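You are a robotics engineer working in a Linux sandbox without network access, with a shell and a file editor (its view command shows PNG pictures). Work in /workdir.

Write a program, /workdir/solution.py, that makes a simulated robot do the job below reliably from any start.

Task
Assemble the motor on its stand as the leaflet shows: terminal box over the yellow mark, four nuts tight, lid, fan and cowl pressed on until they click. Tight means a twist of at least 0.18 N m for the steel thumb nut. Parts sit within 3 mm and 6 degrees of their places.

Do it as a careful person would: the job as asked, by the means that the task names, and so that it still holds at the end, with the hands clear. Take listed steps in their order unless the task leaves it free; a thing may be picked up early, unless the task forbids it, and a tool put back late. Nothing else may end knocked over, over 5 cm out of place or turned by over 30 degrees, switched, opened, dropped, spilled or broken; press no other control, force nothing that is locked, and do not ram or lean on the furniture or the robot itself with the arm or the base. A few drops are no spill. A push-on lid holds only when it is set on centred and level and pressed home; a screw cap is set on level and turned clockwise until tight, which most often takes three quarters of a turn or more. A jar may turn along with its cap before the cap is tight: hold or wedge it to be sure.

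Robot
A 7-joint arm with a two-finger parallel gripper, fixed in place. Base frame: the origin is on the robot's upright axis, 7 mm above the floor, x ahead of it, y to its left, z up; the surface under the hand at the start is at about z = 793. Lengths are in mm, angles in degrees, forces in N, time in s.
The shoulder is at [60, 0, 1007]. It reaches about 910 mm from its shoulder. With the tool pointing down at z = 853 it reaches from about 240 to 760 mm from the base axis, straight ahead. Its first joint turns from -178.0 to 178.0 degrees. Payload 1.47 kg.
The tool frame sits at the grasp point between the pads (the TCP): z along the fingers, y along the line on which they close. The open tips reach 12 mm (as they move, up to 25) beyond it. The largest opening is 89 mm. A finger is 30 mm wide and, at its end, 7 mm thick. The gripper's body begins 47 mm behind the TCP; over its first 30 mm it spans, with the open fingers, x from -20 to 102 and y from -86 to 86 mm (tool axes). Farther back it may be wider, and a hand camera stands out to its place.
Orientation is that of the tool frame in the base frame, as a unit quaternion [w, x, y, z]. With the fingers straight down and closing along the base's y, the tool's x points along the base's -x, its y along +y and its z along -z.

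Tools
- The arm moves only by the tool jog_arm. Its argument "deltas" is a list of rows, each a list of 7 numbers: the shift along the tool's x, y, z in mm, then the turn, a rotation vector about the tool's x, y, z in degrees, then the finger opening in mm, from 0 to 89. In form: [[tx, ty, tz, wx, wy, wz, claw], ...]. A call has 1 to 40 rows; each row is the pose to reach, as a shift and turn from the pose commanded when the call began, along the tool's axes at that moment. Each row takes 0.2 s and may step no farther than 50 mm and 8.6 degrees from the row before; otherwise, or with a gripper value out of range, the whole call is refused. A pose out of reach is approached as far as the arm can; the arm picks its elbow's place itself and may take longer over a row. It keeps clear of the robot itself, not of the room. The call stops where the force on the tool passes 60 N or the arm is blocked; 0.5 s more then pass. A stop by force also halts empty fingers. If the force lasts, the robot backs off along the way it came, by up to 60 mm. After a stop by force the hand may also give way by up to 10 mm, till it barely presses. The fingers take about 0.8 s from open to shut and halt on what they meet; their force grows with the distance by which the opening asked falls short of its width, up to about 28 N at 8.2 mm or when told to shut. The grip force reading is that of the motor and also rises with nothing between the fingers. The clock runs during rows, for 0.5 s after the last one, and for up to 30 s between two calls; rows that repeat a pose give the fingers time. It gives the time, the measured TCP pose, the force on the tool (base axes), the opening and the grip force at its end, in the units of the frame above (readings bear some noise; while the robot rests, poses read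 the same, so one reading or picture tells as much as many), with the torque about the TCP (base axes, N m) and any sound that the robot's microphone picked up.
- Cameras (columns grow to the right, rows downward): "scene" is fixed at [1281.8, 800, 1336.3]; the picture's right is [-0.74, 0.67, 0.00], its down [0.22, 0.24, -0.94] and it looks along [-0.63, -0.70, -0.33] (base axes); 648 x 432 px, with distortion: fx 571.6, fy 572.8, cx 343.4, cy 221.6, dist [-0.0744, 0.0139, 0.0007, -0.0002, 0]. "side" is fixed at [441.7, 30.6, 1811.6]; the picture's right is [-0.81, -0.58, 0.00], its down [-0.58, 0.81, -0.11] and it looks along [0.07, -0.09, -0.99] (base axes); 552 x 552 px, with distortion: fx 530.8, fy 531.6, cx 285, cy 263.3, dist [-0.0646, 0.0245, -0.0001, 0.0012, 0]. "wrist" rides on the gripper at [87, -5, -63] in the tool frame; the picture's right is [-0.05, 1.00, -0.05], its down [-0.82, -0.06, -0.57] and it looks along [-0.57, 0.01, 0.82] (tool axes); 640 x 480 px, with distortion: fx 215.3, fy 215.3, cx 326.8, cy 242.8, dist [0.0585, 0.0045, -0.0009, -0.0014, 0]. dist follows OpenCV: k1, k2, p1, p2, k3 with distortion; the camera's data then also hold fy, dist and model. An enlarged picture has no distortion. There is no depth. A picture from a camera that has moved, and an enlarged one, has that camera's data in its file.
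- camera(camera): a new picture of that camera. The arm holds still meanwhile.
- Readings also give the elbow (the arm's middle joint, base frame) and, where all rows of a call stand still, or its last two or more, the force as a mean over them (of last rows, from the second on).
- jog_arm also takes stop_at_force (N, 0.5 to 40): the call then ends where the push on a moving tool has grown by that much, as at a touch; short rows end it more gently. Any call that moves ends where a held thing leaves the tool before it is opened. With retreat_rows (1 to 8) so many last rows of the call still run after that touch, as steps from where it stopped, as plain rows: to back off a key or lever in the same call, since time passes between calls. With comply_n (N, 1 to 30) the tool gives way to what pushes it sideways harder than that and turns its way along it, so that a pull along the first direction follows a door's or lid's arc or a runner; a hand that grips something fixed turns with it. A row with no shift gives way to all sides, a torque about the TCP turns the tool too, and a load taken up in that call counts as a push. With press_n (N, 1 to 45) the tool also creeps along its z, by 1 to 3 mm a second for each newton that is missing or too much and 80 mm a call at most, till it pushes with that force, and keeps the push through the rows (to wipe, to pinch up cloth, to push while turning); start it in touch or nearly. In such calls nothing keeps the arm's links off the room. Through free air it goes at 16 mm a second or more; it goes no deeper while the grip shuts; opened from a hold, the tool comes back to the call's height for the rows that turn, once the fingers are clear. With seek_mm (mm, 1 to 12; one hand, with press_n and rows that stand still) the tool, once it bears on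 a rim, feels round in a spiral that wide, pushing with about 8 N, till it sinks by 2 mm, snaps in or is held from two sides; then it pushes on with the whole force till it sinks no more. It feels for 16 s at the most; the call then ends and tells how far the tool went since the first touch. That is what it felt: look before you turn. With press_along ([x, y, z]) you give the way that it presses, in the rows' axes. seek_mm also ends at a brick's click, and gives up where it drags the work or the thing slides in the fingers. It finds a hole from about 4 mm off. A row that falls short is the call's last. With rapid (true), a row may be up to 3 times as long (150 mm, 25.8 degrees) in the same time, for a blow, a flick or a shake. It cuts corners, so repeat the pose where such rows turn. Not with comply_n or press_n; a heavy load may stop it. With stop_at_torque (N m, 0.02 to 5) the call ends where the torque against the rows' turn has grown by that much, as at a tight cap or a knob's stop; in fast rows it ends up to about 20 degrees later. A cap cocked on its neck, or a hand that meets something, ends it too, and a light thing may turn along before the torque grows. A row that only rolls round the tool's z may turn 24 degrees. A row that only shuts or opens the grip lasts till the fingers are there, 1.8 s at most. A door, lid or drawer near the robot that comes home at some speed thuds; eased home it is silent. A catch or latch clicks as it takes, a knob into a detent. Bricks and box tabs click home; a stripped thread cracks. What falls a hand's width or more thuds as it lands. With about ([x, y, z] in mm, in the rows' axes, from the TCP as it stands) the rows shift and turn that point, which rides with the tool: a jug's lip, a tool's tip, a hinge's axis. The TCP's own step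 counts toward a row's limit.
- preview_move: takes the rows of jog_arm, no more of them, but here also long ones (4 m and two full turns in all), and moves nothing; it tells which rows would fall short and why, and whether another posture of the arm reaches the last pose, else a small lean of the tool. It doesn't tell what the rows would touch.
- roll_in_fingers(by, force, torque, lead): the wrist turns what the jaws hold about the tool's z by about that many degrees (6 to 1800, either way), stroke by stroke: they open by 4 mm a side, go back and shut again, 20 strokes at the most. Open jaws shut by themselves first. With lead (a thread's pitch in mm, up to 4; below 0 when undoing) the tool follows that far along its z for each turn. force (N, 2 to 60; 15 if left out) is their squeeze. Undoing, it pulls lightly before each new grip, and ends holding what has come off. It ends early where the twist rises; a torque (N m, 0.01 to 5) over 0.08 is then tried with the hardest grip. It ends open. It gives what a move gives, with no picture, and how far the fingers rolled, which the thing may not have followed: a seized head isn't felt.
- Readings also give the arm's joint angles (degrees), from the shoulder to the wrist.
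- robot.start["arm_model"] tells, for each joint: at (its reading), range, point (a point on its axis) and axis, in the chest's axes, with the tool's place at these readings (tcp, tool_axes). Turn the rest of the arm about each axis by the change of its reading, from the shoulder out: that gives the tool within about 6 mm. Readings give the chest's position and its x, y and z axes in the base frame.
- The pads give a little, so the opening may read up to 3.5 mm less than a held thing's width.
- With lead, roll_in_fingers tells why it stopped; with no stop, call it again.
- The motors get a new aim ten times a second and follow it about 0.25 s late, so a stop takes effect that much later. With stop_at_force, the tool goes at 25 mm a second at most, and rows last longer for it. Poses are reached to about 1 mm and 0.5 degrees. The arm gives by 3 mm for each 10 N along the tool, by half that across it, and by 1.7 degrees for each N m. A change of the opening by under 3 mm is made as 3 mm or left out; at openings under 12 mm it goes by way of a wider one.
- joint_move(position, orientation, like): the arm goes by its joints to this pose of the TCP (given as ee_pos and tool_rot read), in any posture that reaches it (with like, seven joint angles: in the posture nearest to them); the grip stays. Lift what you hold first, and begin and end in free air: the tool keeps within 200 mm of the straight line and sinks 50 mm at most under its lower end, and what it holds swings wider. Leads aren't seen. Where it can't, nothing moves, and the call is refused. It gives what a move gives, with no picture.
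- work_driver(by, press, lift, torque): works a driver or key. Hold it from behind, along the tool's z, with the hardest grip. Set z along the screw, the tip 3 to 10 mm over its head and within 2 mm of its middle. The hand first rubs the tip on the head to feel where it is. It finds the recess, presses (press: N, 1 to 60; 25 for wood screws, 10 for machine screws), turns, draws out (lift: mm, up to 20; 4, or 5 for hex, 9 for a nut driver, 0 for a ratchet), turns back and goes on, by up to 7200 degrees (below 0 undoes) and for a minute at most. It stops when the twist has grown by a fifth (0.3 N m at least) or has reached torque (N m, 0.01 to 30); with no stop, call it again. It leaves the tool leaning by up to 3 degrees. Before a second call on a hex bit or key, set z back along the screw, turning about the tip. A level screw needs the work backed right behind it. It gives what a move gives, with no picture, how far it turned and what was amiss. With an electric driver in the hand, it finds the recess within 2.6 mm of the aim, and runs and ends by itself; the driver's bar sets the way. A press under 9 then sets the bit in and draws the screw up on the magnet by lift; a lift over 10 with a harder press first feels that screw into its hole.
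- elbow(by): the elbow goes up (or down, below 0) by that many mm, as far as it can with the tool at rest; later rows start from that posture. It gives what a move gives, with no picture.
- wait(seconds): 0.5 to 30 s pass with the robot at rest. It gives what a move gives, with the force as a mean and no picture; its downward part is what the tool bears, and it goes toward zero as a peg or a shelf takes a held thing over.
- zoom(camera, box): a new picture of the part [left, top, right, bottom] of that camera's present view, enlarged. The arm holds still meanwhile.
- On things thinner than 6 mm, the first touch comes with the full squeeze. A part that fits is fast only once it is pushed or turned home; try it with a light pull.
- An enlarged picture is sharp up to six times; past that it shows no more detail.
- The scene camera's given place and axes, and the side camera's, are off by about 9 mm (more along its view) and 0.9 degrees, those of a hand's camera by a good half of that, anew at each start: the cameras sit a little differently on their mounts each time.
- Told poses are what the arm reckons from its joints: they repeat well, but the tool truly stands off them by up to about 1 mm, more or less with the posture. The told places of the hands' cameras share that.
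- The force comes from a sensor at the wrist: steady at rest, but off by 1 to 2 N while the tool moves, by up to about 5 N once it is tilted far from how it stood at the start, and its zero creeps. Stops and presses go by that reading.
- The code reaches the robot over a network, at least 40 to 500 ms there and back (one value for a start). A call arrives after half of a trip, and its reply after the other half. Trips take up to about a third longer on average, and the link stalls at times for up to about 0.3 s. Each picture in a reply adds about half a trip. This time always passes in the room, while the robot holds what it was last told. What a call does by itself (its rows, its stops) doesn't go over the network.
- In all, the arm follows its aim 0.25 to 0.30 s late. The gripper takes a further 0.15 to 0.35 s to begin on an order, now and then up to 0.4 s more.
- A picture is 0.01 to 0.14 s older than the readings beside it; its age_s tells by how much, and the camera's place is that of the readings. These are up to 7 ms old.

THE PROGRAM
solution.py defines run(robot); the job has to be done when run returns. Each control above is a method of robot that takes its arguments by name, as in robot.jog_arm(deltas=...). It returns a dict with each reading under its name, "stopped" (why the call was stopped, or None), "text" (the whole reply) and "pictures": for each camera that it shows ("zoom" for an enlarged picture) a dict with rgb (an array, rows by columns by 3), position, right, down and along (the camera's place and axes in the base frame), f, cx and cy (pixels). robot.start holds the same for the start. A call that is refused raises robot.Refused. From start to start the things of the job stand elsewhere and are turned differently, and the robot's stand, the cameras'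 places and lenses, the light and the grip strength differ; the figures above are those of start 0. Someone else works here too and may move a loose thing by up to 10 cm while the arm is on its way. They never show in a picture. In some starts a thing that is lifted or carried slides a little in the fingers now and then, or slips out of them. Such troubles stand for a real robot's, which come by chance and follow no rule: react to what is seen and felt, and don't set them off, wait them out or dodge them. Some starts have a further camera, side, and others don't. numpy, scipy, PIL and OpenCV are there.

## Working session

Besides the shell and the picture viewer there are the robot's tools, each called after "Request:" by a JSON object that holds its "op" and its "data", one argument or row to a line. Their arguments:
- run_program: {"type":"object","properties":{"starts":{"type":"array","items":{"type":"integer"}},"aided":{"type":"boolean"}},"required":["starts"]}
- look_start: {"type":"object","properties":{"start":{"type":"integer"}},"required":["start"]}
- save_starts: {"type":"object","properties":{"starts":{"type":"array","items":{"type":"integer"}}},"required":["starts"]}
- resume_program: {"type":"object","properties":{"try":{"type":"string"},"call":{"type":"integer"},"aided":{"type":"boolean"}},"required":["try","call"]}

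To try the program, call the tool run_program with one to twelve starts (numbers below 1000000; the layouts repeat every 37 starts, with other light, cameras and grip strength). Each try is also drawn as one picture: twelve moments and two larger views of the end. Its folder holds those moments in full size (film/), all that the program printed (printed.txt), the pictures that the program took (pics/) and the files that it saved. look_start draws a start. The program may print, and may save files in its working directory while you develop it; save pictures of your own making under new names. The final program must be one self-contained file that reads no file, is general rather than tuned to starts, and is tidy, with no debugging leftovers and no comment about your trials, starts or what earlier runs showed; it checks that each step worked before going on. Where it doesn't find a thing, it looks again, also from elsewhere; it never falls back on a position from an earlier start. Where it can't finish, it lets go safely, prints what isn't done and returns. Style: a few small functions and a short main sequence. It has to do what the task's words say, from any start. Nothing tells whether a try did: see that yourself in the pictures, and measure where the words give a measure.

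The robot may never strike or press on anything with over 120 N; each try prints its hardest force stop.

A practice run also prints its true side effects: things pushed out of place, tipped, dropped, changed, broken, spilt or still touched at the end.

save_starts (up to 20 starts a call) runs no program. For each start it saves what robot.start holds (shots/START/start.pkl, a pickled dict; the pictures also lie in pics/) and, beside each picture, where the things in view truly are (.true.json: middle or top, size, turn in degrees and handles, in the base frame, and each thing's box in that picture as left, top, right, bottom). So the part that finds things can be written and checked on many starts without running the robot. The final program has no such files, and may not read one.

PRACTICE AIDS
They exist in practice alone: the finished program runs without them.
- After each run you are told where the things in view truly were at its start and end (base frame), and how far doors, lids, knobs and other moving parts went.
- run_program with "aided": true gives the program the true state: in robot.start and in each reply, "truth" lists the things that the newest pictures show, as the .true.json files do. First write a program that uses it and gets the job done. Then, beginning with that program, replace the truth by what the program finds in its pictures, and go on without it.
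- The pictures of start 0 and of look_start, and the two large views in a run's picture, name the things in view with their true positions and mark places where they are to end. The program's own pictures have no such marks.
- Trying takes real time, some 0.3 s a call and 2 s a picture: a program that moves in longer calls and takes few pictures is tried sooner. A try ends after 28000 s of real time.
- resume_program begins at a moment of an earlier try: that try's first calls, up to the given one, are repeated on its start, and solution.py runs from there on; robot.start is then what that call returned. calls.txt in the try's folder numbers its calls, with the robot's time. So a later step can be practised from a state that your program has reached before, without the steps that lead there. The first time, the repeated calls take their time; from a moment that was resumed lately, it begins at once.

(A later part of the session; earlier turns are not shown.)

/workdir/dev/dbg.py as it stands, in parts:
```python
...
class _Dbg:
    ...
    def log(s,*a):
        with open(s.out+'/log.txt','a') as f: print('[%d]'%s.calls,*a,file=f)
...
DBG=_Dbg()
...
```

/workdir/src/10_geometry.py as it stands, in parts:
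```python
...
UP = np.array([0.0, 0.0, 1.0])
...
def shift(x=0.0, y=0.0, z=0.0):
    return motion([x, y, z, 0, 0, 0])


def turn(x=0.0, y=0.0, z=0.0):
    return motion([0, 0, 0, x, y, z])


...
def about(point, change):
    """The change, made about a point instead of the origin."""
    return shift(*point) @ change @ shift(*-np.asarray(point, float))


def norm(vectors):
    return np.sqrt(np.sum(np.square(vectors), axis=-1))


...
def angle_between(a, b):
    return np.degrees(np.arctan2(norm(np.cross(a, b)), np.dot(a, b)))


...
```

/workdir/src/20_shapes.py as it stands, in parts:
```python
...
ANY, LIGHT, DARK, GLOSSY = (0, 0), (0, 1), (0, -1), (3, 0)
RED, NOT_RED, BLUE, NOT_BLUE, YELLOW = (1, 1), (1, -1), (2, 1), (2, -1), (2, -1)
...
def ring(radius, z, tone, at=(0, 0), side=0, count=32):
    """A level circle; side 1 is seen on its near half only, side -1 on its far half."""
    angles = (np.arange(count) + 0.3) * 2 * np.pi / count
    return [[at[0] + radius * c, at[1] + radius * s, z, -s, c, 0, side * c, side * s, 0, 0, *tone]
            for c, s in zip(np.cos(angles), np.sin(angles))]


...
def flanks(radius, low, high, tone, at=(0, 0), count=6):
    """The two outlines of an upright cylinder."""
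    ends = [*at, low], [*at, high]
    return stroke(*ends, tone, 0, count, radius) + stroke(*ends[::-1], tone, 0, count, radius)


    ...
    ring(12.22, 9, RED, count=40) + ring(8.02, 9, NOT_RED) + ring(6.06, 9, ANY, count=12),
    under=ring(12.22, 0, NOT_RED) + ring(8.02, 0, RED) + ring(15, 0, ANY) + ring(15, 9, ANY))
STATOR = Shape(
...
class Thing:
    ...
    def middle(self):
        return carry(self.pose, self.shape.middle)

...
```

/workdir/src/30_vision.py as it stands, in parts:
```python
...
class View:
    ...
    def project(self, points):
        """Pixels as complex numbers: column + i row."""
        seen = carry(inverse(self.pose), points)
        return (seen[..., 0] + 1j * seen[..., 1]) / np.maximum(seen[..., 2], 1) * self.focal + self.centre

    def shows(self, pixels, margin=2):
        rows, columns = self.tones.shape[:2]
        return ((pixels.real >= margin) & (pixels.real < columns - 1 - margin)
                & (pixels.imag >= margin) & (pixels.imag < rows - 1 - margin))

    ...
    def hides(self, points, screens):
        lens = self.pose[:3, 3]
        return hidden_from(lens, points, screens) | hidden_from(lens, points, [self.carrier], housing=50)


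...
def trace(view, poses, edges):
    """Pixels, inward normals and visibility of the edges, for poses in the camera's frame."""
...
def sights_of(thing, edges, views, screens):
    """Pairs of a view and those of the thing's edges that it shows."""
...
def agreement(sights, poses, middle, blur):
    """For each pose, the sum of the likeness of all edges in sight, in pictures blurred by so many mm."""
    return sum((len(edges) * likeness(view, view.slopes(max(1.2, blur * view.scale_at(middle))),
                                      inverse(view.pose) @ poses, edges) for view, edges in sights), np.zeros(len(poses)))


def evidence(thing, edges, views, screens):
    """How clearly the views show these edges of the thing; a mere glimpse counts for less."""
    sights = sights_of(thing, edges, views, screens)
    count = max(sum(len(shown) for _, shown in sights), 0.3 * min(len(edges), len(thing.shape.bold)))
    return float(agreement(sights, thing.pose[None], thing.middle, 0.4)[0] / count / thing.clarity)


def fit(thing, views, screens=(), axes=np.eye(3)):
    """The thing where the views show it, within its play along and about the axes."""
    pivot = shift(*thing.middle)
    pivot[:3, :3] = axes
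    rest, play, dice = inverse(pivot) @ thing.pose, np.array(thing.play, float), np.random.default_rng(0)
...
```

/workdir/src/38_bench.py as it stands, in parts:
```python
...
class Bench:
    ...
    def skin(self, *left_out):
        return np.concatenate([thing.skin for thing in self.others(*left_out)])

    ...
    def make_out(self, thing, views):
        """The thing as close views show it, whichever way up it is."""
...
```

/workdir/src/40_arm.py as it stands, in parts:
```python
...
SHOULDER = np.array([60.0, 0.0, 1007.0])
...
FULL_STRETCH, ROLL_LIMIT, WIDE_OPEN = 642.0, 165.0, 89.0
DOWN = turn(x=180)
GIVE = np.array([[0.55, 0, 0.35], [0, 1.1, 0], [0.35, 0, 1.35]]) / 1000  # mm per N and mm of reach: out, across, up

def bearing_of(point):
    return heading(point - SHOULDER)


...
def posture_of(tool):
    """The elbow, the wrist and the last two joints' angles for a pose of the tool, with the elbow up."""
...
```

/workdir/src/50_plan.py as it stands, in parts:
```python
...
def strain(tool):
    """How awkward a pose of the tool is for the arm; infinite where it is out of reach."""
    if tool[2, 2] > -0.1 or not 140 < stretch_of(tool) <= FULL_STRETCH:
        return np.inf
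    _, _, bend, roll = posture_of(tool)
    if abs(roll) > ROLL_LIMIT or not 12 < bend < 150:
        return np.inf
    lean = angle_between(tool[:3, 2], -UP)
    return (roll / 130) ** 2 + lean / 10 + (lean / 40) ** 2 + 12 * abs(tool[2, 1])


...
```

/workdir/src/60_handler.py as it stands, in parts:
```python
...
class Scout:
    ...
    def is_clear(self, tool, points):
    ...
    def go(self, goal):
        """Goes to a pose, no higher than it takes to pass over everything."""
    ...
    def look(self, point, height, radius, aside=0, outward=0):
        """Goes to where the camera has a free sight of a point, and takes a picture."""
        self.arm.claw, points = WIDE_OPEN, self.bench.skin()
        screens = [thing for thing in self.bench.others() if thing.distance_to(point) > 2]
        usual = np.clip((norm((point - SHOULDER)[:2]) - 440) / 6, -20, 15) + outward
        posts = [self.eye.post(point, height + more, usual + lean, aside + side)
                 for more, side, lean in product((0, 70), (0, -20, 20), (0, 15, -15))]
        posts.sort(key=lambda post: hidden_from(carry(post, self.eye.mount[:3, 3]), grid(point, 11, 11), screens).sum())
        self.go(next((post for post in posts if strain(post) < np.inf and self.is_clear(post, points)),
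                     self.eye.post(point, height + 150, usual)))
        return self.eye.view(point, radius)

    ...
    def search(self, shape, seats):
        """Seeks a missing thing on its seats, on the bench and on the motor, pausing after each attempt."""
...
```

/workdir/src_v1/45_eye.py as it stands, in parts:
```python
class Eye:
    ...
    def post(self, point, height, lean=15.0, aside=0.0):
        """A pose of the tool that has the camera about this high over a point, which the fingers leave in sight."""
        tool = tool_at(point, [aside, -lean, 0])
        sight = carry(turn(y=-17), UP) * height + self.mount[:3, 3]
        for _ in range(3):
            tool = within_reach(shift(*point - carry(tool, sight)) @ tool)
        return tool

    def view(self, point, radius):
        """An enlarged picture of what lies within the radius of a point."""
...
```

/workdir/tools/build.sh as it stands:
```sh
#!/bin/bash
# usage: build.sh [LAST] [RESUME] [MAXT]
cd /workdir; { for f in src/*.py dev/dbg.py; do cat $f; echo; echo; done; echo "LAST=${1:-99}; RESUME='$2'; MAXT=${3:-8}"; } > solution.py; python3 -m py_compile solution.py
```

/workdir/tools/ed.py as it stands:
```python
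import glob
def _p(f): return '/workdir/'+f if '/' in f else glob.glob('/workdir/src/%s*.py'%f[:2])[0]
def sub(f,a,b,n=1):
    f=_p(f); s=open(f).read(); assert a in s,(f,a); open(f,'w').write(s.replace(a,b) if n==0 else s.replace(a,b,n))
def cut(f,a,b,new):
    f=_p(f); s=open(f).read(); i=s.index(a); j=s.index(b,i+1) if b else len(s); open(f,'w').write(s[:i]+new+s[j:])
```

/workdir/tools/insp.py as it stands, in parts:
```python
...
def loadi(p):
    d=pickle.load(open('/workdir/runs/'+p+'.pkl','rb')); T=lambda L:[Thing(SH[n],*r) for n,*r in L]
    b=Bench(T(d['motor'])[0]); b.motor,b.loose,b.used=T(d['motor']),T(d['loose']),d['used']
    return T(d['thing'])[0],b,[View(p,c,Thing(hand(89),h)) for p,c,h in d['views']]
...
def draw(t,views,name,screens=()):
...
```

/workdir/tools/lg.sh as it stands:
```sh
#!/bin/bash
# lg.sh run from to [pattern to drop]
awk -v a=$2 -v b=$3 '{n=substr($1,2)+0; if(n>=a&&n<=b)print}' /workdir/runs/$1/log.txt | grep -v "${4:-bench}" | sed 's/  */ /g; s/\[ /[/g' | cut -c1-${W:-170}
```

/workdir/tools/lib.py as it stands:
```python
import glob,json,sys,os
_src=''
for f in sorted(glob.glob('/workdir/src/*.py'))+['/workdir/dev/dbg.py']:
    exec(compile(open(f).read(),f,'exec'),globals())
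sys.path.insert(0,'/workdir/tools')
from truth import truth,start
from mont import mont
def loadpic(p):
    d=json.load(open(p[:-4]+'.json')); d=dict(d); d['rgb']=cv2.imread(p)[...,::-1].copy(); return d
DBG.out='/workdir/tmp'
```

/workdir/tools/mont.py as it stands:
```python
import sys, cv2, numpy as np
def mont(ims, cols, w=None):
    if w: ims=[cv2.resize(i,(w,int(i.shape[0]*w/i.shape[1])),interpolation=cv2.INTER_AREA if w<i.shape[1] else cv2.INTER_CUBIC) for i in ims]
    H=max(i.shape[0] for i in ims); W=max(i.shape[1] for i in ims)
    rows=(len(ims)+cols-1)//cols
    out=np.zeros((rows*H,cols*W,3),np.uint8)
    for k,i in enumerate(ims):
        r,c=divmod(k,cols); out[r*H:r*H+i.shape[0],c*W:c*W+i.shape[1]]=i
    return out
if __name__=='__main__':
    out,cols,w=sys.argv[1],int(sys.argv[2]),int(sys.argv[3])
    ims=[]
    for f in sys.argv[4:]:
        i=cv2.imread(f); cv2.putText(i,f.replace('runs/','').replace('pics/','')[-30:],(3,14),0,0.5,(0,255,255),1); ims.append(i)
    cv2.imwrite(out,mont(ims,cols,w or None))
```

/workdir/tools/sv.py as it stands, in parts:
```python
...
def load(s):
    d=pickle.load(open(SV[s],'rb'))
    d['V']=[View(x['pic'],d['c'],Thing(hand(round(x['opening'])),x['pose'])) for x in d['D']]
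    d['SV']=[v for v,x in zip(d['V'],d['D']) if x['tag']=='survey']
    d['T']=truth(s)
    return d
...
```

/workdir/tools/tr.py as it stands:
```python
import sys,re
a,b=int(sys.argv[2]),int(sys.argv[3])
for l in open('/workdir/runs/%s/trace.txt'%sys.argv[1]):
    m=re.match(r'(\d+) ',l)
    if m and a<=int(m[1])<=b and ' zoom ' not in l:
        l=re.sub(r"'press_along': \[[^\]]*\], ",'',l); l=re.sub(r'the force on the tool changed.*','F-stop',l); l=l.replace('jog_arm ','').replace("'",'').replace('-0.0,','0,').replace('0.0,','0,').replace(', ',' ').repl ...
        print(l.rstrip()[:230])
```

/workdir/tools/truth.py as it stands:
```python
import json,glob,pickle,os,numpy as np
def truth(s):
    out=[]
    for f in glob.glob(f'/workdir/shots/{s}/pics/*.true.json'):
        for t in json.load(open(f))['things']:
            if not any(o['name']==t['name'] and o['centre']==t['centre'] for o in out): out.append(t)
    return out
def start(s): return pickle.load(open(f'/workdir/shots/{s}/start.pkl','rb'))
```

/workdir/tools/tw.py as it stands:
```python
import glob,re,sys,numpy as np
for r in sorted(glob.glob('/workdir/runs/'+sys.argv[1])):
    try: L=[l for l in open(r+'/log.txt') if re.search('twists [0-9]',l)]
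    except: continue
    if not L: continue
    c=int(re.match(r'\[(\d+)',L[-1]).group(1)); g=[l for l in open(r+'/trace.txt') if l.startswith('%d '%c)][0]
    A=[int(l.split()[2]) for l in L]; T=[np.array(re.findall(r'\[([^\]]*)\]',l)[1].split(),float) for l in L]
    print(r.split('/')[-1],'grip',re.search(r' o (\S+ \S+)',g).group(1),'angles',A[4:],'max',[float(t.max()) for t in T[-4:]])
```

```bash
cd /workdir && grep -n "stops so far" runs/047_start39/trace.txt | head -2 | cut -c1-500; W=170 tools/lg.sh 047_start39 33 100 'bench\|hunches'
```

```text
46:46 jog_arm {'n': 3, 'd': [0.0, -0.0, 0.0, -0.0, -0.0, 0.0, 0.0]} -> 132.2 [352.8, 195.5, 826.2] F [-0.92, 0.16, 2.6] [-0.03, -0.14, 0.0] o 0.0 22.1 [59, 5, -29, 136, 10, 58, 13] {'stops so far': '1, the hardest at 60 N', 'stopped in row 2': 'the force on the tool passed its limit at 60 N (the readings are from after the stop); the commanded pose is now the measured one'}
47:47 jog_arm {'n': 5, 'd': [0.0, -0.0, -55.0, 0.0, -0.0, 0.0, 0.0]} -> 134.2 [369.4, 198.0, 876.0] F [-1.0, 0.6, 0.6] [-0.08, -0.17, 0.03] o 0.0 22.1 [58, 2, -29, 130, 7, 67, 15] {'stops so far': '1, the hardest at 60 N'}
[33] STEP 1 clear_stand [] sim 64 real 640
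[33] STEP 2 install ['ball bearing'] sim 64 real 640
[41] fit003 ball bearing [332.13 191.43 805.95] yaw 99.2 tilt 94.7 score 1.16 revisit
[41] sits? ball bearing [93.44 -148.14 -37.64] tilt 94.7 yaw 0.0 score 1.16
[41] PLAN seat on stand ball bearing none
[41] PLAN aside ball bearing w 30 tilt -76 cost 47.8 r351 att [8. 17. -24.] bend 57 -> r551 att [56. 34. 121.] bend 118 tip 10
[43] fit004 ball bearing [331.11 191.6 805.96] yaw 99.5 tilt 94.7 score 0.50 see
[46] ! jog_arm {'stops so far': '1, the hardest at 60 N', 'stopped in row 2': 'the force on the tool passed its limit at 60 N (the readings are from after the stop); the 
[46] TROUBLE step 2 call 46: the fingers missed the ball bearing <install put_on fetch move_aside pick_up take> -0.0001, 1.0]]
[47] ! jog_arm {'stops so far': '1, the hardest at 60 N'}
[47] MISS [0.04 0.17 2.45 -0.11 -0.01 0.02]
[47] STEP 2 install ['ball bearing'] sim 134 real 710
[48] ! jog_arm {'stops so far': '1, the hardest at 60 N'}
[50] ! jog_arm {'stops so far': '1, the hardest at 60 N'}
[52] ! jog_arm {'stops so far': '1, the hardest at 60 N'}
[53] fit005 ball bearing [325.92 192.34 803.91] yaw 99.4 tilt 95.3 score 1.12 revisit
[53] sits? ball bearing [89.37 -152.92 -39.68] tilt 95.3 yaw 0.0 score 1.12
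[53] PLAN seat on stand ball bearing none
[53] PLAN aside ball bearing w 30 tilt -84 cost 52.0 r344 att [5. 10. -25.] bend 48 -> r551 att [56. 34. 121.] bend 118 tip 19
[54] ! jog_arm {'stops so far': '1, the hardest at 60 N'}
[55] ! joint_move {'stops so far': '1, the hardest at 60 N'}
[56] ! jog_arm {'stops so far': '1, the hardest at 60 N'}
[57] fit006 ball bearing [326.6 192.1 803.87] yaw 100.0 tilt 95.3 score 1.21 see
[58] ! jog_arm {'stops so far': '1, the hardest at 60 N'}
[59] ! jog_arm {'stops so far': '1, the hardest at 60 N'}
[60] ! jog_arm {'stops so far': '1, the hardest at 60 N'}
[61] fit007 ball bearing [325.36 192.48 803.87] yaw 100.4 tilt 95.3 score 0.09 take
[61] fit008 ball bearing [324.51 191.75 805.66] yaw 100.0 tilt 96.0 score 0.27 take
[61] took ball bearing opening 28.9 off [-0.76 0.17 2.32 -0.02 -0.23 0.01]
[62] ! jog_arm {'stops so far': '1, the hardest at 60 N', 'stopped in row 4': 'the held thing left the tool; the commanded pose is now the measured one'}
[62] TROUBLE step 2 call 62: a part slipped out of the fingers <install put_on fetch move_aside pick_up feel send> 1006.9]
[63] ! jog_arm {'stops so far': '1, the hardest at 60 N'}
[63] STEP 2 install ['ball bearing'] sim 177 real 750
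[64] ! jog_arm {'stops so far': '1, the hardest at 60 N'}
[66] ! jog_arm {'stops so far': '1, the hardest at 60 N'}
[68] ! jog_arm {'stops so far': '1, the hardest at 60 N'}
[70] ! jog_arm {'stops so far': '1, the hardest at 60 N'}
[71] fit009 ball bearing [329.58 201.19 792.97] yaw -12.3 tilt 0.0 score 1.11 revisit
[71] sits? ball bearing [83.81 -145.12 -50.62] tilt 0.0 yaw 0.0 score 1.11
[71] PLAN seat on stand ball bearing w 30 tilt 0 cost 1.0 r336 att [-0. 0. -4.] bend 34 -> r493 att [-0. 0. -13.] bend 48 tip 0
[72] ! jog_arm {'stops so far': '1, the hardest at 60 N'}
[73] fit010 ball bearing [329.7 201.33 792.94] yaw -12.3 tilt 0.0 score 1.14 see
[74] ! jog_arm {'stops so far': '1, the hardest at 60 N'}
[75] ! jog_arm {'stops so far': '1, the hardest at 60 N'}
[76] ! jog_arm {'stops so far': '1, the hardest at 60 N'}
[77] fit011 ball bearing [330.1 201.51 792.94] yaw -12.3 tilt 0.0 score 1.09 take
[77] fit012 ball bearing [329.8 201.32 792.61] yaw -12.3 tilt 0.1 score 1.09 take
[77] took ball bearing opening 30.0 off [0.7 -0.16 0.09 -0.11 -0.03 -0.34]
[78] ! jog_arm {'stops so far': '1, the hardest at 60 N'}
[79] ! jog_arm {'stops so far': '1, the hardest at 60 N'}
[80] fit013 ball bearing [407.63 348.56 870.89] yaw -12.8 tilt 0.1 score 1.10 check_load
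[80] slid 0.48 [0.22 -0.25 0.39 -0.01 0.05 0. ] opening 30.0
[81] fit014 stand [408.59 349.43 792.59] yaw -58.0 tilt 0.0 score 0.98 see
[81] base moved [0.04 0.49 0. 0. 0. -0.04]
[82] ! jog_arm {'stops so far': '1, the hardest at 60 N'}
[83] ! jog_arm {'stops so far': '1, the hardest at 60 N'}
[83] gap 2.5 [-0.5 -0.7 1.1] [0.34 -0.27]
[84] ! jog_arm {'stops so far': '1, the hardest at 60 N'}
[85] ! jog_arm {'stops so far': '1, the hardest at 60 N'}
[86] fit015 ball bearing [408.36 349.06 843.6 ] yaw -13.0 tilt 0.1 score 1.14 see
[86] sits? ball bearing [0.19 -0.4 0.02] tilt 0.1 yaw 0.0 score 1.14
[86] STEP 3 install ['stator'] sim 230 real 803
[87] ! jog_arm {'stops so far': '1, the hardest at 60 N'}
[89] ! jog_arm {'stops so far': '1, the hardest at 60 N'}
[91] ! jog_arm {'stops so far': '1, the hardest at 60 N'}
[92] ! joint_move {'stops so far': '1, the hardest at 60 N'}
[93] ! jog_arm {'stops so far': '1, the hardest at 60 N'}
[95] ! jog_arm {'stops so far': '1, the hardest at 60 N'}
[96] fit016 stator [195.28 509.18 792.59] yaw 7.9 tilt 0.0 score 0.99 revisit
[96] sits? stator [-248.5 -96.28 -48. ] tilt 0.0 yaw 65.9 score 0.99
[96] PLAN seat on stand stator w 70.8 tilt 0 cost 0.9 r526 att [-0. 0. -67.] bend 50 -> r493 att [0. 0. -103.] bend 55 tip 0
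[97] ! jog_arm {'stops so far': '1, the hardest at 60 N'}
[98] fit017 stator [195.86 509.56 792.51] yaw 7.6 tilt 0.0 score 0.98 see
[99] ! jog_arm {'stops so far': '1, the hardest at 60 N'}
[100] ! jog_arm {'stops so far': '1, the hardest at 60 N'}
```

```bash
cd /workdir && for r in 047_start38 046_start15; do ls runs/$r/pics | head -8 | tr '\n' ' '; for c in scene side; do [ -f runs/$r/pics/000_$c.json ] && python3 -c "
import json;d=json.load(open('runs/$r/pics/000_$c.json'));print('$c',d['position'],d['along'])"; done; done; grep -h "^644 \|^647 \|^692 " runs/047_start38/trace.txt | cut -c1-120
```

```text
000_scene.json 000_scene.png 000_side.json 000_side.png 000_wrist.json 000_wrist.png 001_wrist.json 001_wrist.png scene [745.4, -176.7, 1163.0] [-0.609, 0.7503, -0.2573]
side [127.2, 704.2, 1795.1] [0.1248, -0.2026, -0.9713]
000_scene.json 000_scene.png 000_side.json 000_side.png 000_wrist.json 000_wrist.png 001_wrist.json 001_wrist.png scene [621.8, -506.7, 1347.7] [-0.2688, 0.8324, -0.4846]
side [279.1, 177.7, 1872.8] [0.1663, 0.0605, -0.9842]
644 jog_arm {'n': 8, 'd': [0.8, -60.2, 66.5, -20.9, -7.1, -1.9, 89.0]} -> 1479.8 [-117.7, 434.1, 975.6] F [0.8, -0.8, -0
647 jog_arm {'n': 17, 'd': [-124.0, -256.5, 223.1, -15.1, -11.7, -27.9, 89.0]} -> 1488.2 [-107.1, 431.9, 976.2] F [0.3, 
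692 jog_arm {'n': 17, 'd': [-102.1, -225.3, 141.8, -57.9, 22.3, -8.1, 89.0]} -> 1576.8 [36.5, 450.1, 1052.2] F [0.3, -0.
```

View /workdir/runs/047_start38/film.png

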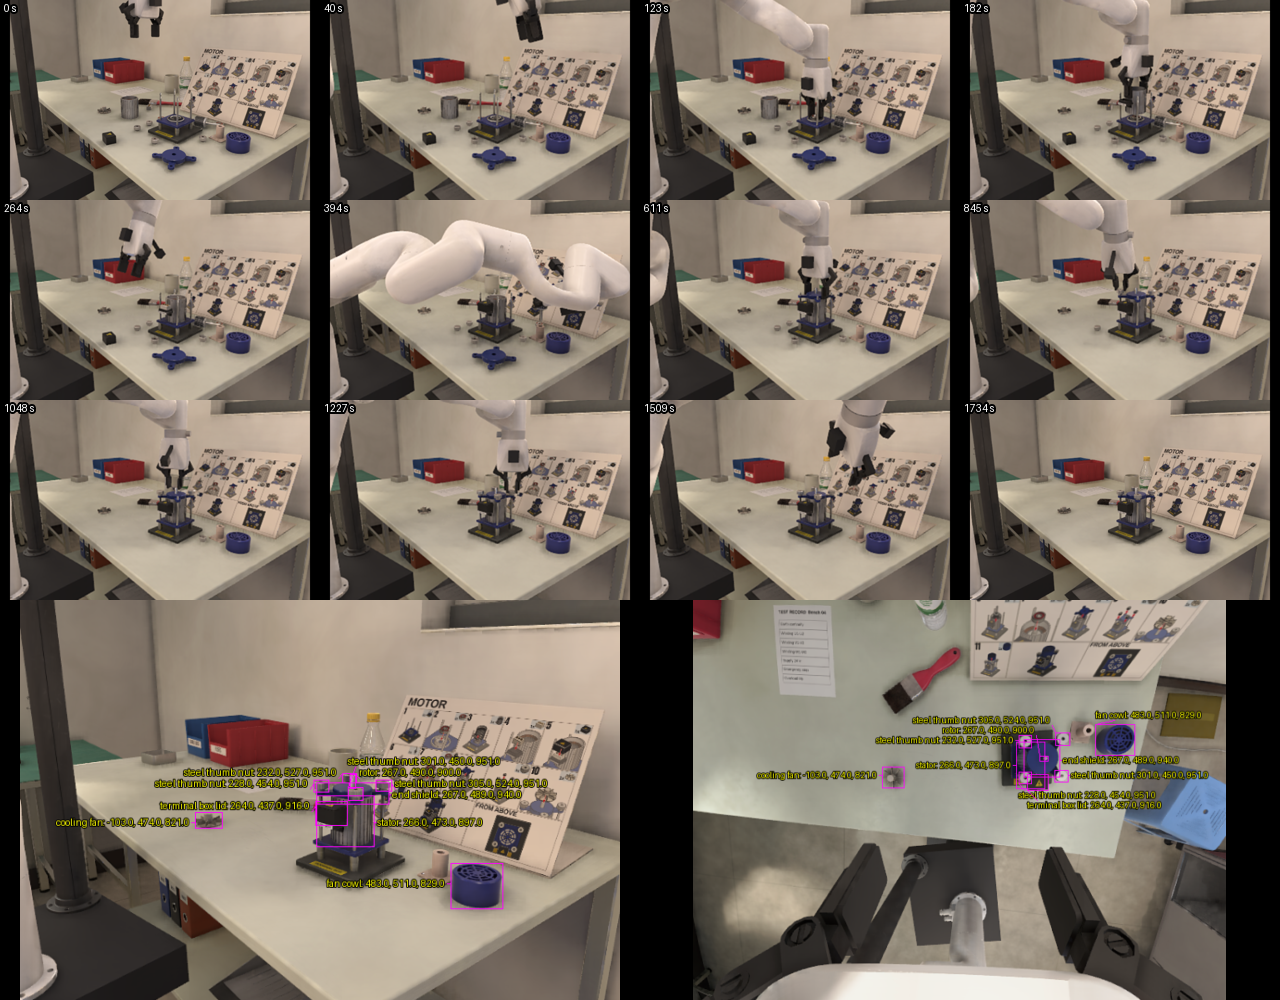

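```bash
cd /workdir && cat > tmp/fk.py <<'E'
exec(open('/workdir/tools/lib.py').read())
s=pickle.load(open('/workdir/shots/38/start.pkl','rb')); M=s['arm_model']; print(str(M)[:300])
J=M['joints'] if isinstance(M,dict) else M
def fk(q):
    T=np.eye(4)
    for j,a in zip(J,q): T=T@about(j['point'],turn(*np.array(j['axis'])*(a-j['at'])))
    P=np.eye(4); P[:3,:3]=np.array(M['tool_axes']).T; P[:3,3]=M['tcp']
    return shift(z=1007)@T@P
for q in ([137,-4,-19,122,-15,59,16],[173,-5,-53,120,-24,64,26],[134,-4,-16,122,-21,61,24],[106,-4,9,117,-46,81,61],[112,-5,3,123,-10,57,11],[137,-7,-18,124,-11,95,21],[167,-34,-40,139,-22,95,38],[-10,71,141,150,-39,96,45],[36,20,96,117,-23,101,36]):
    T=fk(q); e,w,_,_=posture_of(T); print(T[:3,3],'wrist',w,'%.1f r%.0f'%(bearing_of(w),norm((w-SHOULDER)[:2])))
E
python3 tmp/fk.py; rm -f tmp/a.jpg; python3 tools/mont.py tmp/a.jpg 3 480 runs/047_start39/fit/003_1* runs/047_start39/fit/004_* runs/047_start39/fit/005_* runs/047_start39/fit/006_* runs/047_start39/fit/008_*; python3 tools/tr.py 047_start39 42 46 | cut -c1-150
```

```text
{'at': [73.06, -3.03, 1.61, 91.38, 0.04, 91.79, -105.42], 'range': [[-175.0, 175.0], [-116.0, 118.0], [-175.0, 175.0], [-3.0, 181.0], [-175.0, 175.0], [-95.0, 178.0], [-175.0, 175.0]], 'point': [[60.0, 0.0, 0.0], [60.0, 0.0, 0.0], [55.5, -14.8, 292.6], [69.3, 35.8, 295.4], [159.1, 363.8, 382.7], [15
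42 {n: 10 d: [15.6 -16.0 91.7 -10.7 10.3 26.7 38.0]} -> 122.4 [367.2 197.2 867.5] F [-0.91 0.08 0.53] [-0.03 -0.14 0.01] o 37.8 0.1 [59 2 -30 131 8 65
44 {n: 2 d: [-0.8 -0.5 0.3 -0.1 0 -0.3 38.0]} -> 124.6 [367.3 197.1 867.4] F [-0.8 0.3 0.7] [-0.03 -0.15 0.02] o 37.8 0.0 [59 2 -30 131 8 65 15] {}
45 {force: 7 n: 25 d: [-0.2 -0.1 48.0 0 0 -0.1 38.0]} -> 130.6 [351.4 194.8 821.9] F [-0.9 0.3 0.8] [-0.03 -0.16 0.02] o 37.8 0.1 [59 5 -29 136 10 57 
46 {n: 3 d: [0 0 0 0 0 0 0.0]} -> 132.2 [352.8 195.5 826.2] F [-0.92 0.16 2.6] [-0.03 -0.14 0.0] o 0.0 22.1 [59 5 -29 136 10 58 13] {stops so far: 1 tTraceback (most recent call last):
  File "/workdir/tmp/fk.py", line 3, in <module>
    J=M['joints'] if isinstance(M,dict) else M
      ~^^^^^^^^^^
KeyError: 'joints'
```

View /workdir/tmp/a.jpg

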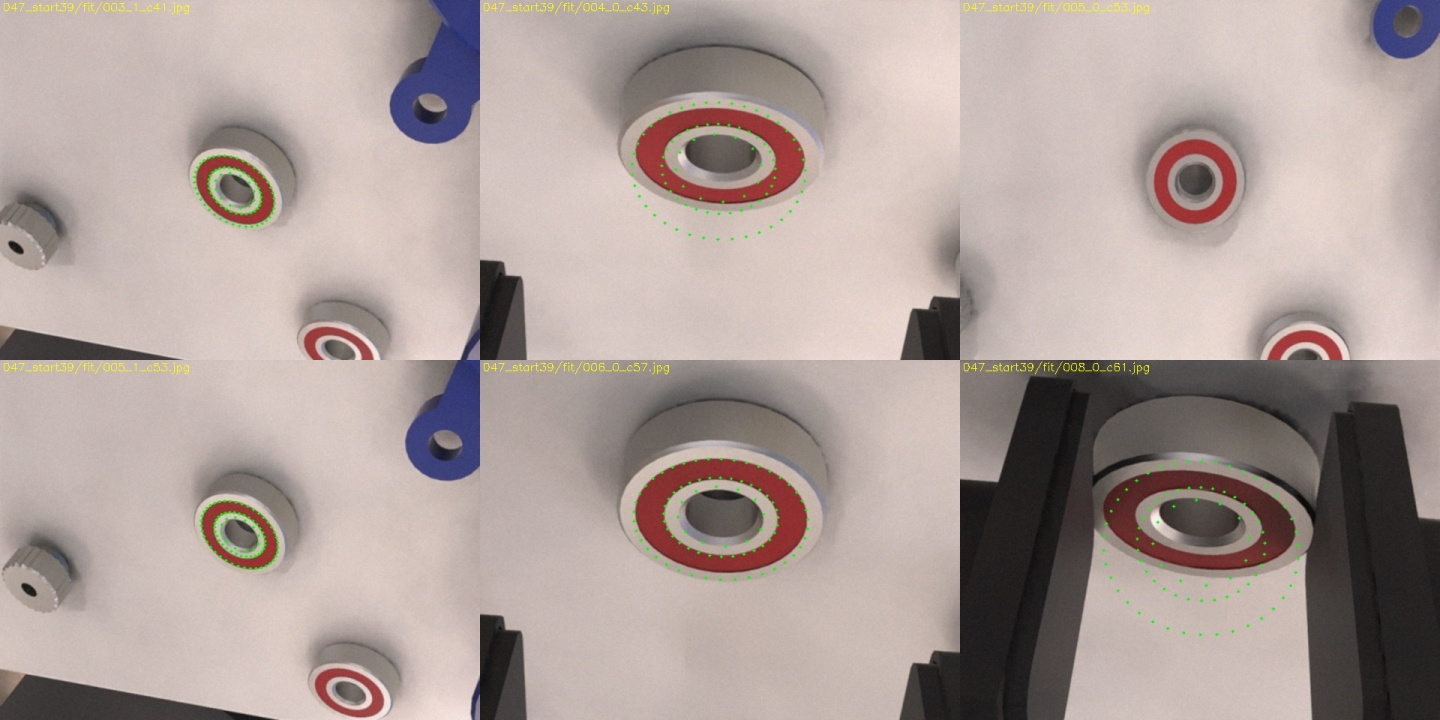

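```bash
cd /workdir && sed -i "s/^J=.*/J=[dict(point=p,axis=a,at=t) for p,a,t in zip(M['point'],M['axis'],M['at'])]/; s/; print(str(M)\[:300\])//" tmp/fk.py && python3 tmp/fk.py; python3 - <<'E'
import glob,re,numpy as np,json,os
# widest swings reached without complaint
for t in sorted(glob.glob('/workdir/runs/04[4-7]*/trace.txt')):
    b=[]
    for l in open(t):
        m=re.search(r'-> \S+ \[(.*?)\] F',l)
        if m: p=eval(m[1]); b.append(np.degrees(np.arctan2(p[1],p[0]-60)))
    s=t[:-9]+'pics/000_side.json'
    if max(b)>95 or min(b)<-85: print(t[14:-10],'%.0f %.0f'%(min(b),max(b)),json.load(open(s))['position'] if os.path.exists(s) else '')
E
```

```text
[-118.71  428.51  970.57] wrist [-111.91  329.21 1208.76] 117.6 r371
[-104.4   432.47  977.23] wrist [-119.96  331.18 1214.16] 118.5 r377
[-98.62 432.81 973.23] wrist [-112.07  328.84 1209.12] 117.6 r371
[  33.69  450.29 1049.25] wrist [-101.55  341.58 1240.39] 115.3 r378
[-109.89  432.74  974.2 ] wrist [ -95.08  331.16 1211.05] 115.1 r366
[-41.49 278.13 968.82] wrist [-109.33  315.25 1215.11] 118.2 r358
[-26.36 222.66 965.91] wrist [ -71.17  231.01 1220.  ] 119.6 r266
[ -5.75 230.22 984.21] wrist [  10.02  151.81 1229.65] 108.2 r160
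[-80.83 291.83 968.44] wrist [-157.69  320.63 1213.19] 124.2 r388
046_start15 -10 116 [279.1, 177.7, 1872.8]
046_start18 20 99 [12.2, 205.3, 2131.1]
046_start30 -99 19 [43.1, -318.2, 1772.8]
047_start38 15 112 [127.2, 704.2, 1795.1]
047_start41 -104 -22 [383.0, -245.9, 1869.4]
047_start49 14 96 [106.6, 306.7, 1819.2]
047_start57 17 97 [90.7, 412.5, 1809.1]
```

```bash
cd /workdir && cat > tmp/e.py <<'E'
exec(open('/workdir/tools/ed.py').read())
sub('40','''DOWN = turn(x=180)
''','''MAST = 111.0  # the bearing of the wrist beyond which the arm meets the robot's own mast
DOWN = turn(x=180)
''')
sub('50','''    _, _, bend, roll = posture_of(tool)
    if abs(roll) > ROLL_LIMIT or not 12 < bend < 150:''','''    _, wrist, bend, roll = posture_of(tool)
    if abs(roll) > ROLL_LIMIT or not 12 < bend < 150 or bearing_of(wrist) > MAST:''')
cut('60','''        self.go(next((post for post in posts''','''        return self.eye.view(point, radius)''','''        posts += [self.eye.post(nearer, height + 150, usual) for nearer in np.linspace(point, self.bench.motor[0].middle, 6)]
        self.go(next((post for post in posts if strain(post) < np.inf and self.is_clear(post, points)), self.home))
''')
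cut('30','def evidence','def fit','''def evidence(thing, edges, views, screens):
    """How clearly the views show these edges of the thing; a mere glimpse of them counts for less."""
    sights, glimpse = sights_of(thing, edges, views, screens), 0.3 * min(len(edges), len(thing.shape.bold))
    counts = {view: glimpse for view in views
              if view.shows(view.project(thing.middle)) and not view.hides(thing.middle[None], screens)[0]}
    counts |= {view: max(len(shown), counts.get(view, 0)) for view, shown in sights}
    total = agreement(sights, thing.pose[None], thing.middle, 0.4)[0]
    return float(total / max(sum(counts.values()), glimpse) / thing.clarity)


''')
sub('20','''under=ring(12.22, 0, NOT_RED) + ring(8.02, 0, RED) + ring(15, 0, ANY) + ring(15, 9, ANY))''',
'''under=ring(12.22, 0, NOT_RED) + ring(8.02, 0, RED) + ring(15, 0, ANY, side=1) + ring(15, 9, ANY, side=1)
    + flanks(15, 1, 8, ANY, count=4))''')
E
python3 tmp/e.py; tools/build.sh 99 "" 12; python3 --version
cat > tmp/allinsp.py <<'E'
exec(open('/workdir/tools/insp.py').read())
import re
rows=[]
for lg in sorted(glob.glob('/workdir/runs/%s/log.txt'%sys.argv[1])):
    run=lg.split('/')[-2]
    for l in open(lg):
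        m=re.match(r'\[(\d+)\] fit\d+ (.*?) \[(.*?)\] yaw (\S+) tilt (\S+) score (\S+) (revisit|search|confirm)',l)
        if m and float(m[6])>0.6 and float(m[5])>20 and m[2]!='rotor' and not (m[2]=='thumb nut' and run in('046_start15',)) and os.path.exists('/workdir/runs/%s/insp_c%s.pkl'%(run,m[1])):
            rows.append((run,m[1],m[2],float(m[5]),float(m[6])))
print(len(rows))
import multiprocessing as mp
cv2.setNumThreads(1)
def job(r):
    DBG.log=lambda *a:0
    try: t,b,V=loadi('%s/insp_c%s'%r[:2])
    except Exception as e: return str(r)+' err',None
    f=b.make_out(t,V)
    return '%s c%s %s was %d:%.2f now %d:%.2f z%.1f'%(*r,angle_between(f.pose[:3,2],UP),f.score,f.skin[:,2].min()-b.level),draw(f,V,r[0]+r[1])[-1]
F=[]
with mp.Pool(2) as p:
    for o,f in p.imap(job,rows):
        print(o,flush=True)
        if f: F.append(cv2.imread(f))
cv2.imwrite('/workdir/tmp/a.jpg',mont(F,9,170))
E
rm -f tmp/a.jpg; timeout 570 python3 tmp/allinsp.py '04*'
```

```text
Python 3.13.15
20
040_start9 c57 terminal board was 89:0.69 now 92:0.88 z-0.8
040_start9 c98 terminal box lid was 89:1.07 now 89:1.28 z-0.5
041_start9 c9 terminal box lid was 90:1.03 now 89:1.26 z-1.2
041_start9 c154 end shield was 178:1.45 now 178:1.73 z-0.3
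041_start9 c358 thumb nut was 178:0.74 now 177:0.80 z-0.4
042_start9 c9 thumb nut was 178:0.76 now 177:0.77 z-0.1
043_start9 c15 cooling fan was 149:1.31 now 149:1.31 z-1.8
043_start9 c42 fan cowl was 89:0.95 now 89:0.86 z0.1
044_start16 c1271 cooling fan was 143:0.88 now 0:0.86 z0.1
044_start29 c431 thumb nut was 178:0.77 now 179:0.78 z1.0
044_start29 c525 thumb nut was 90:0.64 now 88:0.81 z1.2
044_start29 c533 thumb nut was 87:0.61 now 93:0.82 z-0.1
044_start29 c592 thumb nut was 179:1.01 now 179:0.45 z21.3
044_start29 c601 thumb nut was 175:0.79 now 0:0.38 z2.0
044_start29 c620 thumb nut was 179:0.84 now 172:0.42 z23.0
044_start29 c637 thumb nut was 176:0.85 now 9:0.34 z1.3
044_start29 c664 thumb nut was 175:0.77 now 171:0.45 z7.8
047_start39 c41 ball bearing was 94:1.16 now 0:1.11 z0.5
047_start39 c53 ball bearing was 95:1.12 now 0:1.10 z1.1
047_start66 c422 thumb nut was 89:0.80 now 89:0.80 z0.3
```

View /workdir/tmp/a.jpg

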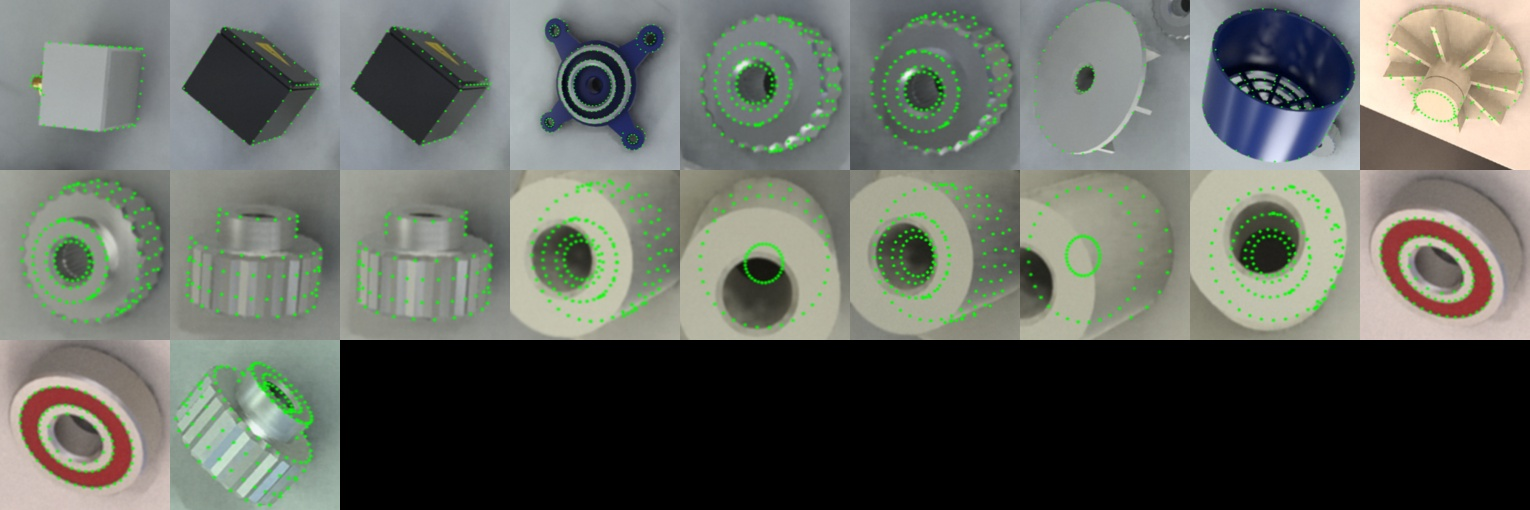

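```bash
cd /workdir && cat > tools/margin.py <<'E'
import glob,re,sys
out=[]
for lg in sorted(glob.glob('/workdir/runs/%s/log.txt'%sys.argv[1])):
    H=[]
    for l in open(lg):
        if 'hunches' in l: H+=[(float(a),float(b)) for a,b in re.findall(r'(\d+):(\S+)',l)]
        m=re.match(r'\[(\d+)\] fit\d+ (.*?) \[(.*?)\] yaw (\S+) tilt (\S+) score (\S+) (revisit|search|confirm)',l)
        if m:
            if float(m[6])>0.62 and float(m[5])<20 and m[2]!='rotor':
                o=max([(s,a) for a,s in H if a>20] or [(0,0)]); out.append((round(float(m[6])-o[0],2),lg[14:-8]+'/insp_c'+m[1],m[2],m[6],o))
            H=[]
print(len(out))
for o in sorted(out)[:16]: print(*o)
E
python3 tools/margin.py '04[5-7]*'; W=170 tools/lg.sh 047_start66 440 462 'bench\|hunches\|take$'; python3 tools/tr.py 047_start66 449 460 | cut -c1-170; python3 tools/tw.py '047*' | cut -c1-200
```

```text
416
0.06 046_start15/insp_c951 thumb nut 0.81 (0.75, 168.0)
0.16 045_start7/insp_c468 thumb nut 0.81 (0.65, 39.0)
0.2 046_start33/insp_c312 thumb nut 0.81 (0.61, 37.0)
0.2 047_start57/insp_c344 thumb nut 0.85 (0.65, 25.0)
0.21 045_start22/insp_c590 thumb nut 0.82 (0.61, 41.0)
0.21 045_start7/insp_c346 thumb nut 0.83 (0.62, 42.0)
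0.22 045_start22/insp_c148 terminal board 1.16 (0.94, 172.0)
0.22 045_start22/insp_c462 thumb nut 0.82 (0.6, 42.0)
0.22 046_start33/insp_c416 thumb nut 0.85 (0.63, 39.0)
0.23 046_start30/insp_c77 ball bearing 0.98 (0.75, 80.0)
0.23 047_start57/insp_c395 thumb nut 0.86 (0.63, 43.0)
0.24 045_start7/insp_c489 thumb nut 0.86 (0.62, 39.0)
0.24 046_start23/insp_c522 thumb nut 0.87 (0.63, 38.0)
0.24 047_start44/insp_c416 thumb nut 0.83 (0.59, 38.0)
0.25 045_start22/insp_c411 thumb nut 0.82 (0.57, 37.0)
0.25 047_start43/insp_c523 thumb nut 0.86 (0.61, 39.0)
[441] fit089 thumb nut [478.85 376.24 801.51] yaw -47.8 tilt 0.0 score 1.06 see
[445] took thumb nut opening 23.9 off [0.57 -0.27 0.47 -0.26 0.02 -0.02]
[448] fit092 thumb nut [571.35 286. 958.69] yaw 88.8 tilt 0.5 score 1.16 check_load
[448] slid 3.14 [-0.02 0.28 -3.91 0.2 -0. -0. ] opening 23.9
[449] fit093 stand [619.29 266.62 801.35] yaw -66.3 tilt 0.0 score 1.17 see
[449] base moved [-0.44 -0.65 0. 0. 0. -0.11]
[451] gap 0.4 [1.2 -0.2 -0.4] [0.38 -0.04]
[459] TROUBLE step 10 call 459: the nut is not between the fingers <run_nut_on screw take_hold> 
[460] STEP 10 run_nut_on ['thumb nut'] sim 1101 real 2164
[460] STEP 11 run_nut_on ['thumb nut'] sim 1101 real 2164
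450 {n: 2 d: [0.4 0 -4.0 0 -0.2 0.1 0.0]} -> 1081.2 [571.5 286.1 1001.4] F [1.0 -0.4 -1.1] [0.05 0.13 0.0] o 23.9 27.4 [41 23 -14 82 5 76 -153] {}
451 {force: 4 n: 13 d: [0.1 0 24.6 0 0 0 0.0]} -> 1084.5 [572.0 285.8 979.5] F [1.2 -0.2 -0.4] [0.05 0.11 0.0] o 23.9 27.4 [40 23 -14 85 5 72 -153] {stopped in row 13: "F
452 {n: 2 d: [0 0 3.5 0 0 0 0.0]} -> 1085.5 [572.0 285.8 979.5] F [-0.5 -1.0 3.7] [-0.01 0.19 0.0] o 23.9 27.7 [40 23 -14 85 5 72 -153] {}
453 {n: 13 d: [0 0 0.8 0 0 288.0 0.0]} -> 1089.0 [571.4 286.5 978.9] F [0.3 0.4 3.5] [0.09 0.14 0.03] o 23.9 27.5 [72 35 -59 84 30 78 120] {}
454 {n: 2 d: [0 0 -3.7 0 0 0 0.0]} -> 1090.0 [571.3 286.5 978.9] F [3.3 0.7 -0.9] [0.12 0.04 0.03] o 23.9 27.6 [72 35 -59 84 30 78 120] {}
455 {force: 3 n: 4 d: [0 0 -6.0 0 0 0 0.0]} -> 1091.2 [571.4 286.6 978.9] F [1.1 -0.3 -0.8] [0.06 0.05 0.02] o 23.9 28.0 [72 35 -59 84 30 78 120] {stopped in row 3: "F-st
456 {n: 2 d: [0 0 0 0 0 0 0.0]} -> 1092.3 [571.4 286.5 978.9] F [1.06 1.1 -0.67] [0.06 0.04 0.0] o 23.9 28.2 [72 35 -59 84 30 78 120] {}
457 {n: 3 d: [0 0 0 0 0 0 31.9]} -> 1093.9 [571.6 285.9 978.7] F [1.03 0.34 -0.67] [0.08 0.15 0.01] o 31.5 0.0 [72 35 -59 84 30 78 120] {}
458 {n: 13 d: [0 0 0 0 0 -296.0 31.9]} -> 1097.2 [571.2 285.8 979.2] F [1.0 -0.2 -1.0] [0.03 0.13 0.0] o 31.5 0.1 [38 23 -11 86 4 72 -161] {}
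459 {n: 3 d: [0 0 0 0 0 0 0.0]} -> 1099.3 [571.6 285.5 980.9] F [0.91 -0.64 1.38] [0.04 0.19 0.01] o 0.0 23.2 [38 23 -11 85 4 72 -160] {}
460 {n: 5 d: [0 0 -55.0 0 0 0 0.0]} -> 1101.0 [571.3 285.6 1033.8] F [1.0 -0.4 -0.8] [0.05 0.14 0.0] o 0.0 23.0 [37 22 -11 77 4 81 -160] {}
047_start37 grip 23.9 28.0 angles [6, 42, 30, 18, 6, 12, 6, 6] max [0.51, 0.27, 0.42, 0.29]
047_start38 grip 23.6 27.9 angles [6, 60, 42, 18, 6, 6, 6, 6] max [0.43, 0.32, 0.4, 0.46]
047_start39 grip 23.0 28.4 angles [12, 44, 18, 12, 12, 12, 12, 6] max [0.35, 0.26, 0.3, 0.28]
047_start41 grip 23.2 28.3 angles [18, 62, 6, 24, 18, 6, 6, 18] max [0.33, 0.35, 0.33, 0.34]
047_start42 grip 23.8 23.6 angles [18, 50, 18, 18, 12, 24, 12, 24] max [0.22, 0.23, 0.2, 0.25]
047_start43 grip 23.6 27.8 angles [30, 48, 12, 12, 6, 12, 6, 12] max [0.27, 0.29, 0.33, 0.34]
047_start44 grip 23.5 27.4 angles [12, 36, 12, 18, 12, 12, 18, 6] max [0.3, 0.31, 0.3, 0.29]
047_start49 grip 23.1 27.5 angles [12, 74, 24, 38, 12, 6, 12, 6] max [0.35, 0.26, 0.33, 0.35]
047_start53 grip 24.0 25.4 angles [18, 82, 6, 24, 18, 18, 6, 6] max [0.37, 0.32, 0.34, 0.28]
047_start57 grip 23.2 27.8 angles [18, 36, 12, 30, 6, 6, 6, 12] max [0.3, 0.29, 0.46, 0.27]
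047_start66 grip 23.7 27.5 angles [24, 1064, 96, 96, 24, 106, 6, 18, 24, 24, 30, 18] max [0.32, 0.31, 0.32, 0.39]
047_start73 grip 23.2 27.8 angles [12, 50, 12, 30, 12, 12, 6, 6] max [0.45, 0.32, 0.38, 0.39]
```

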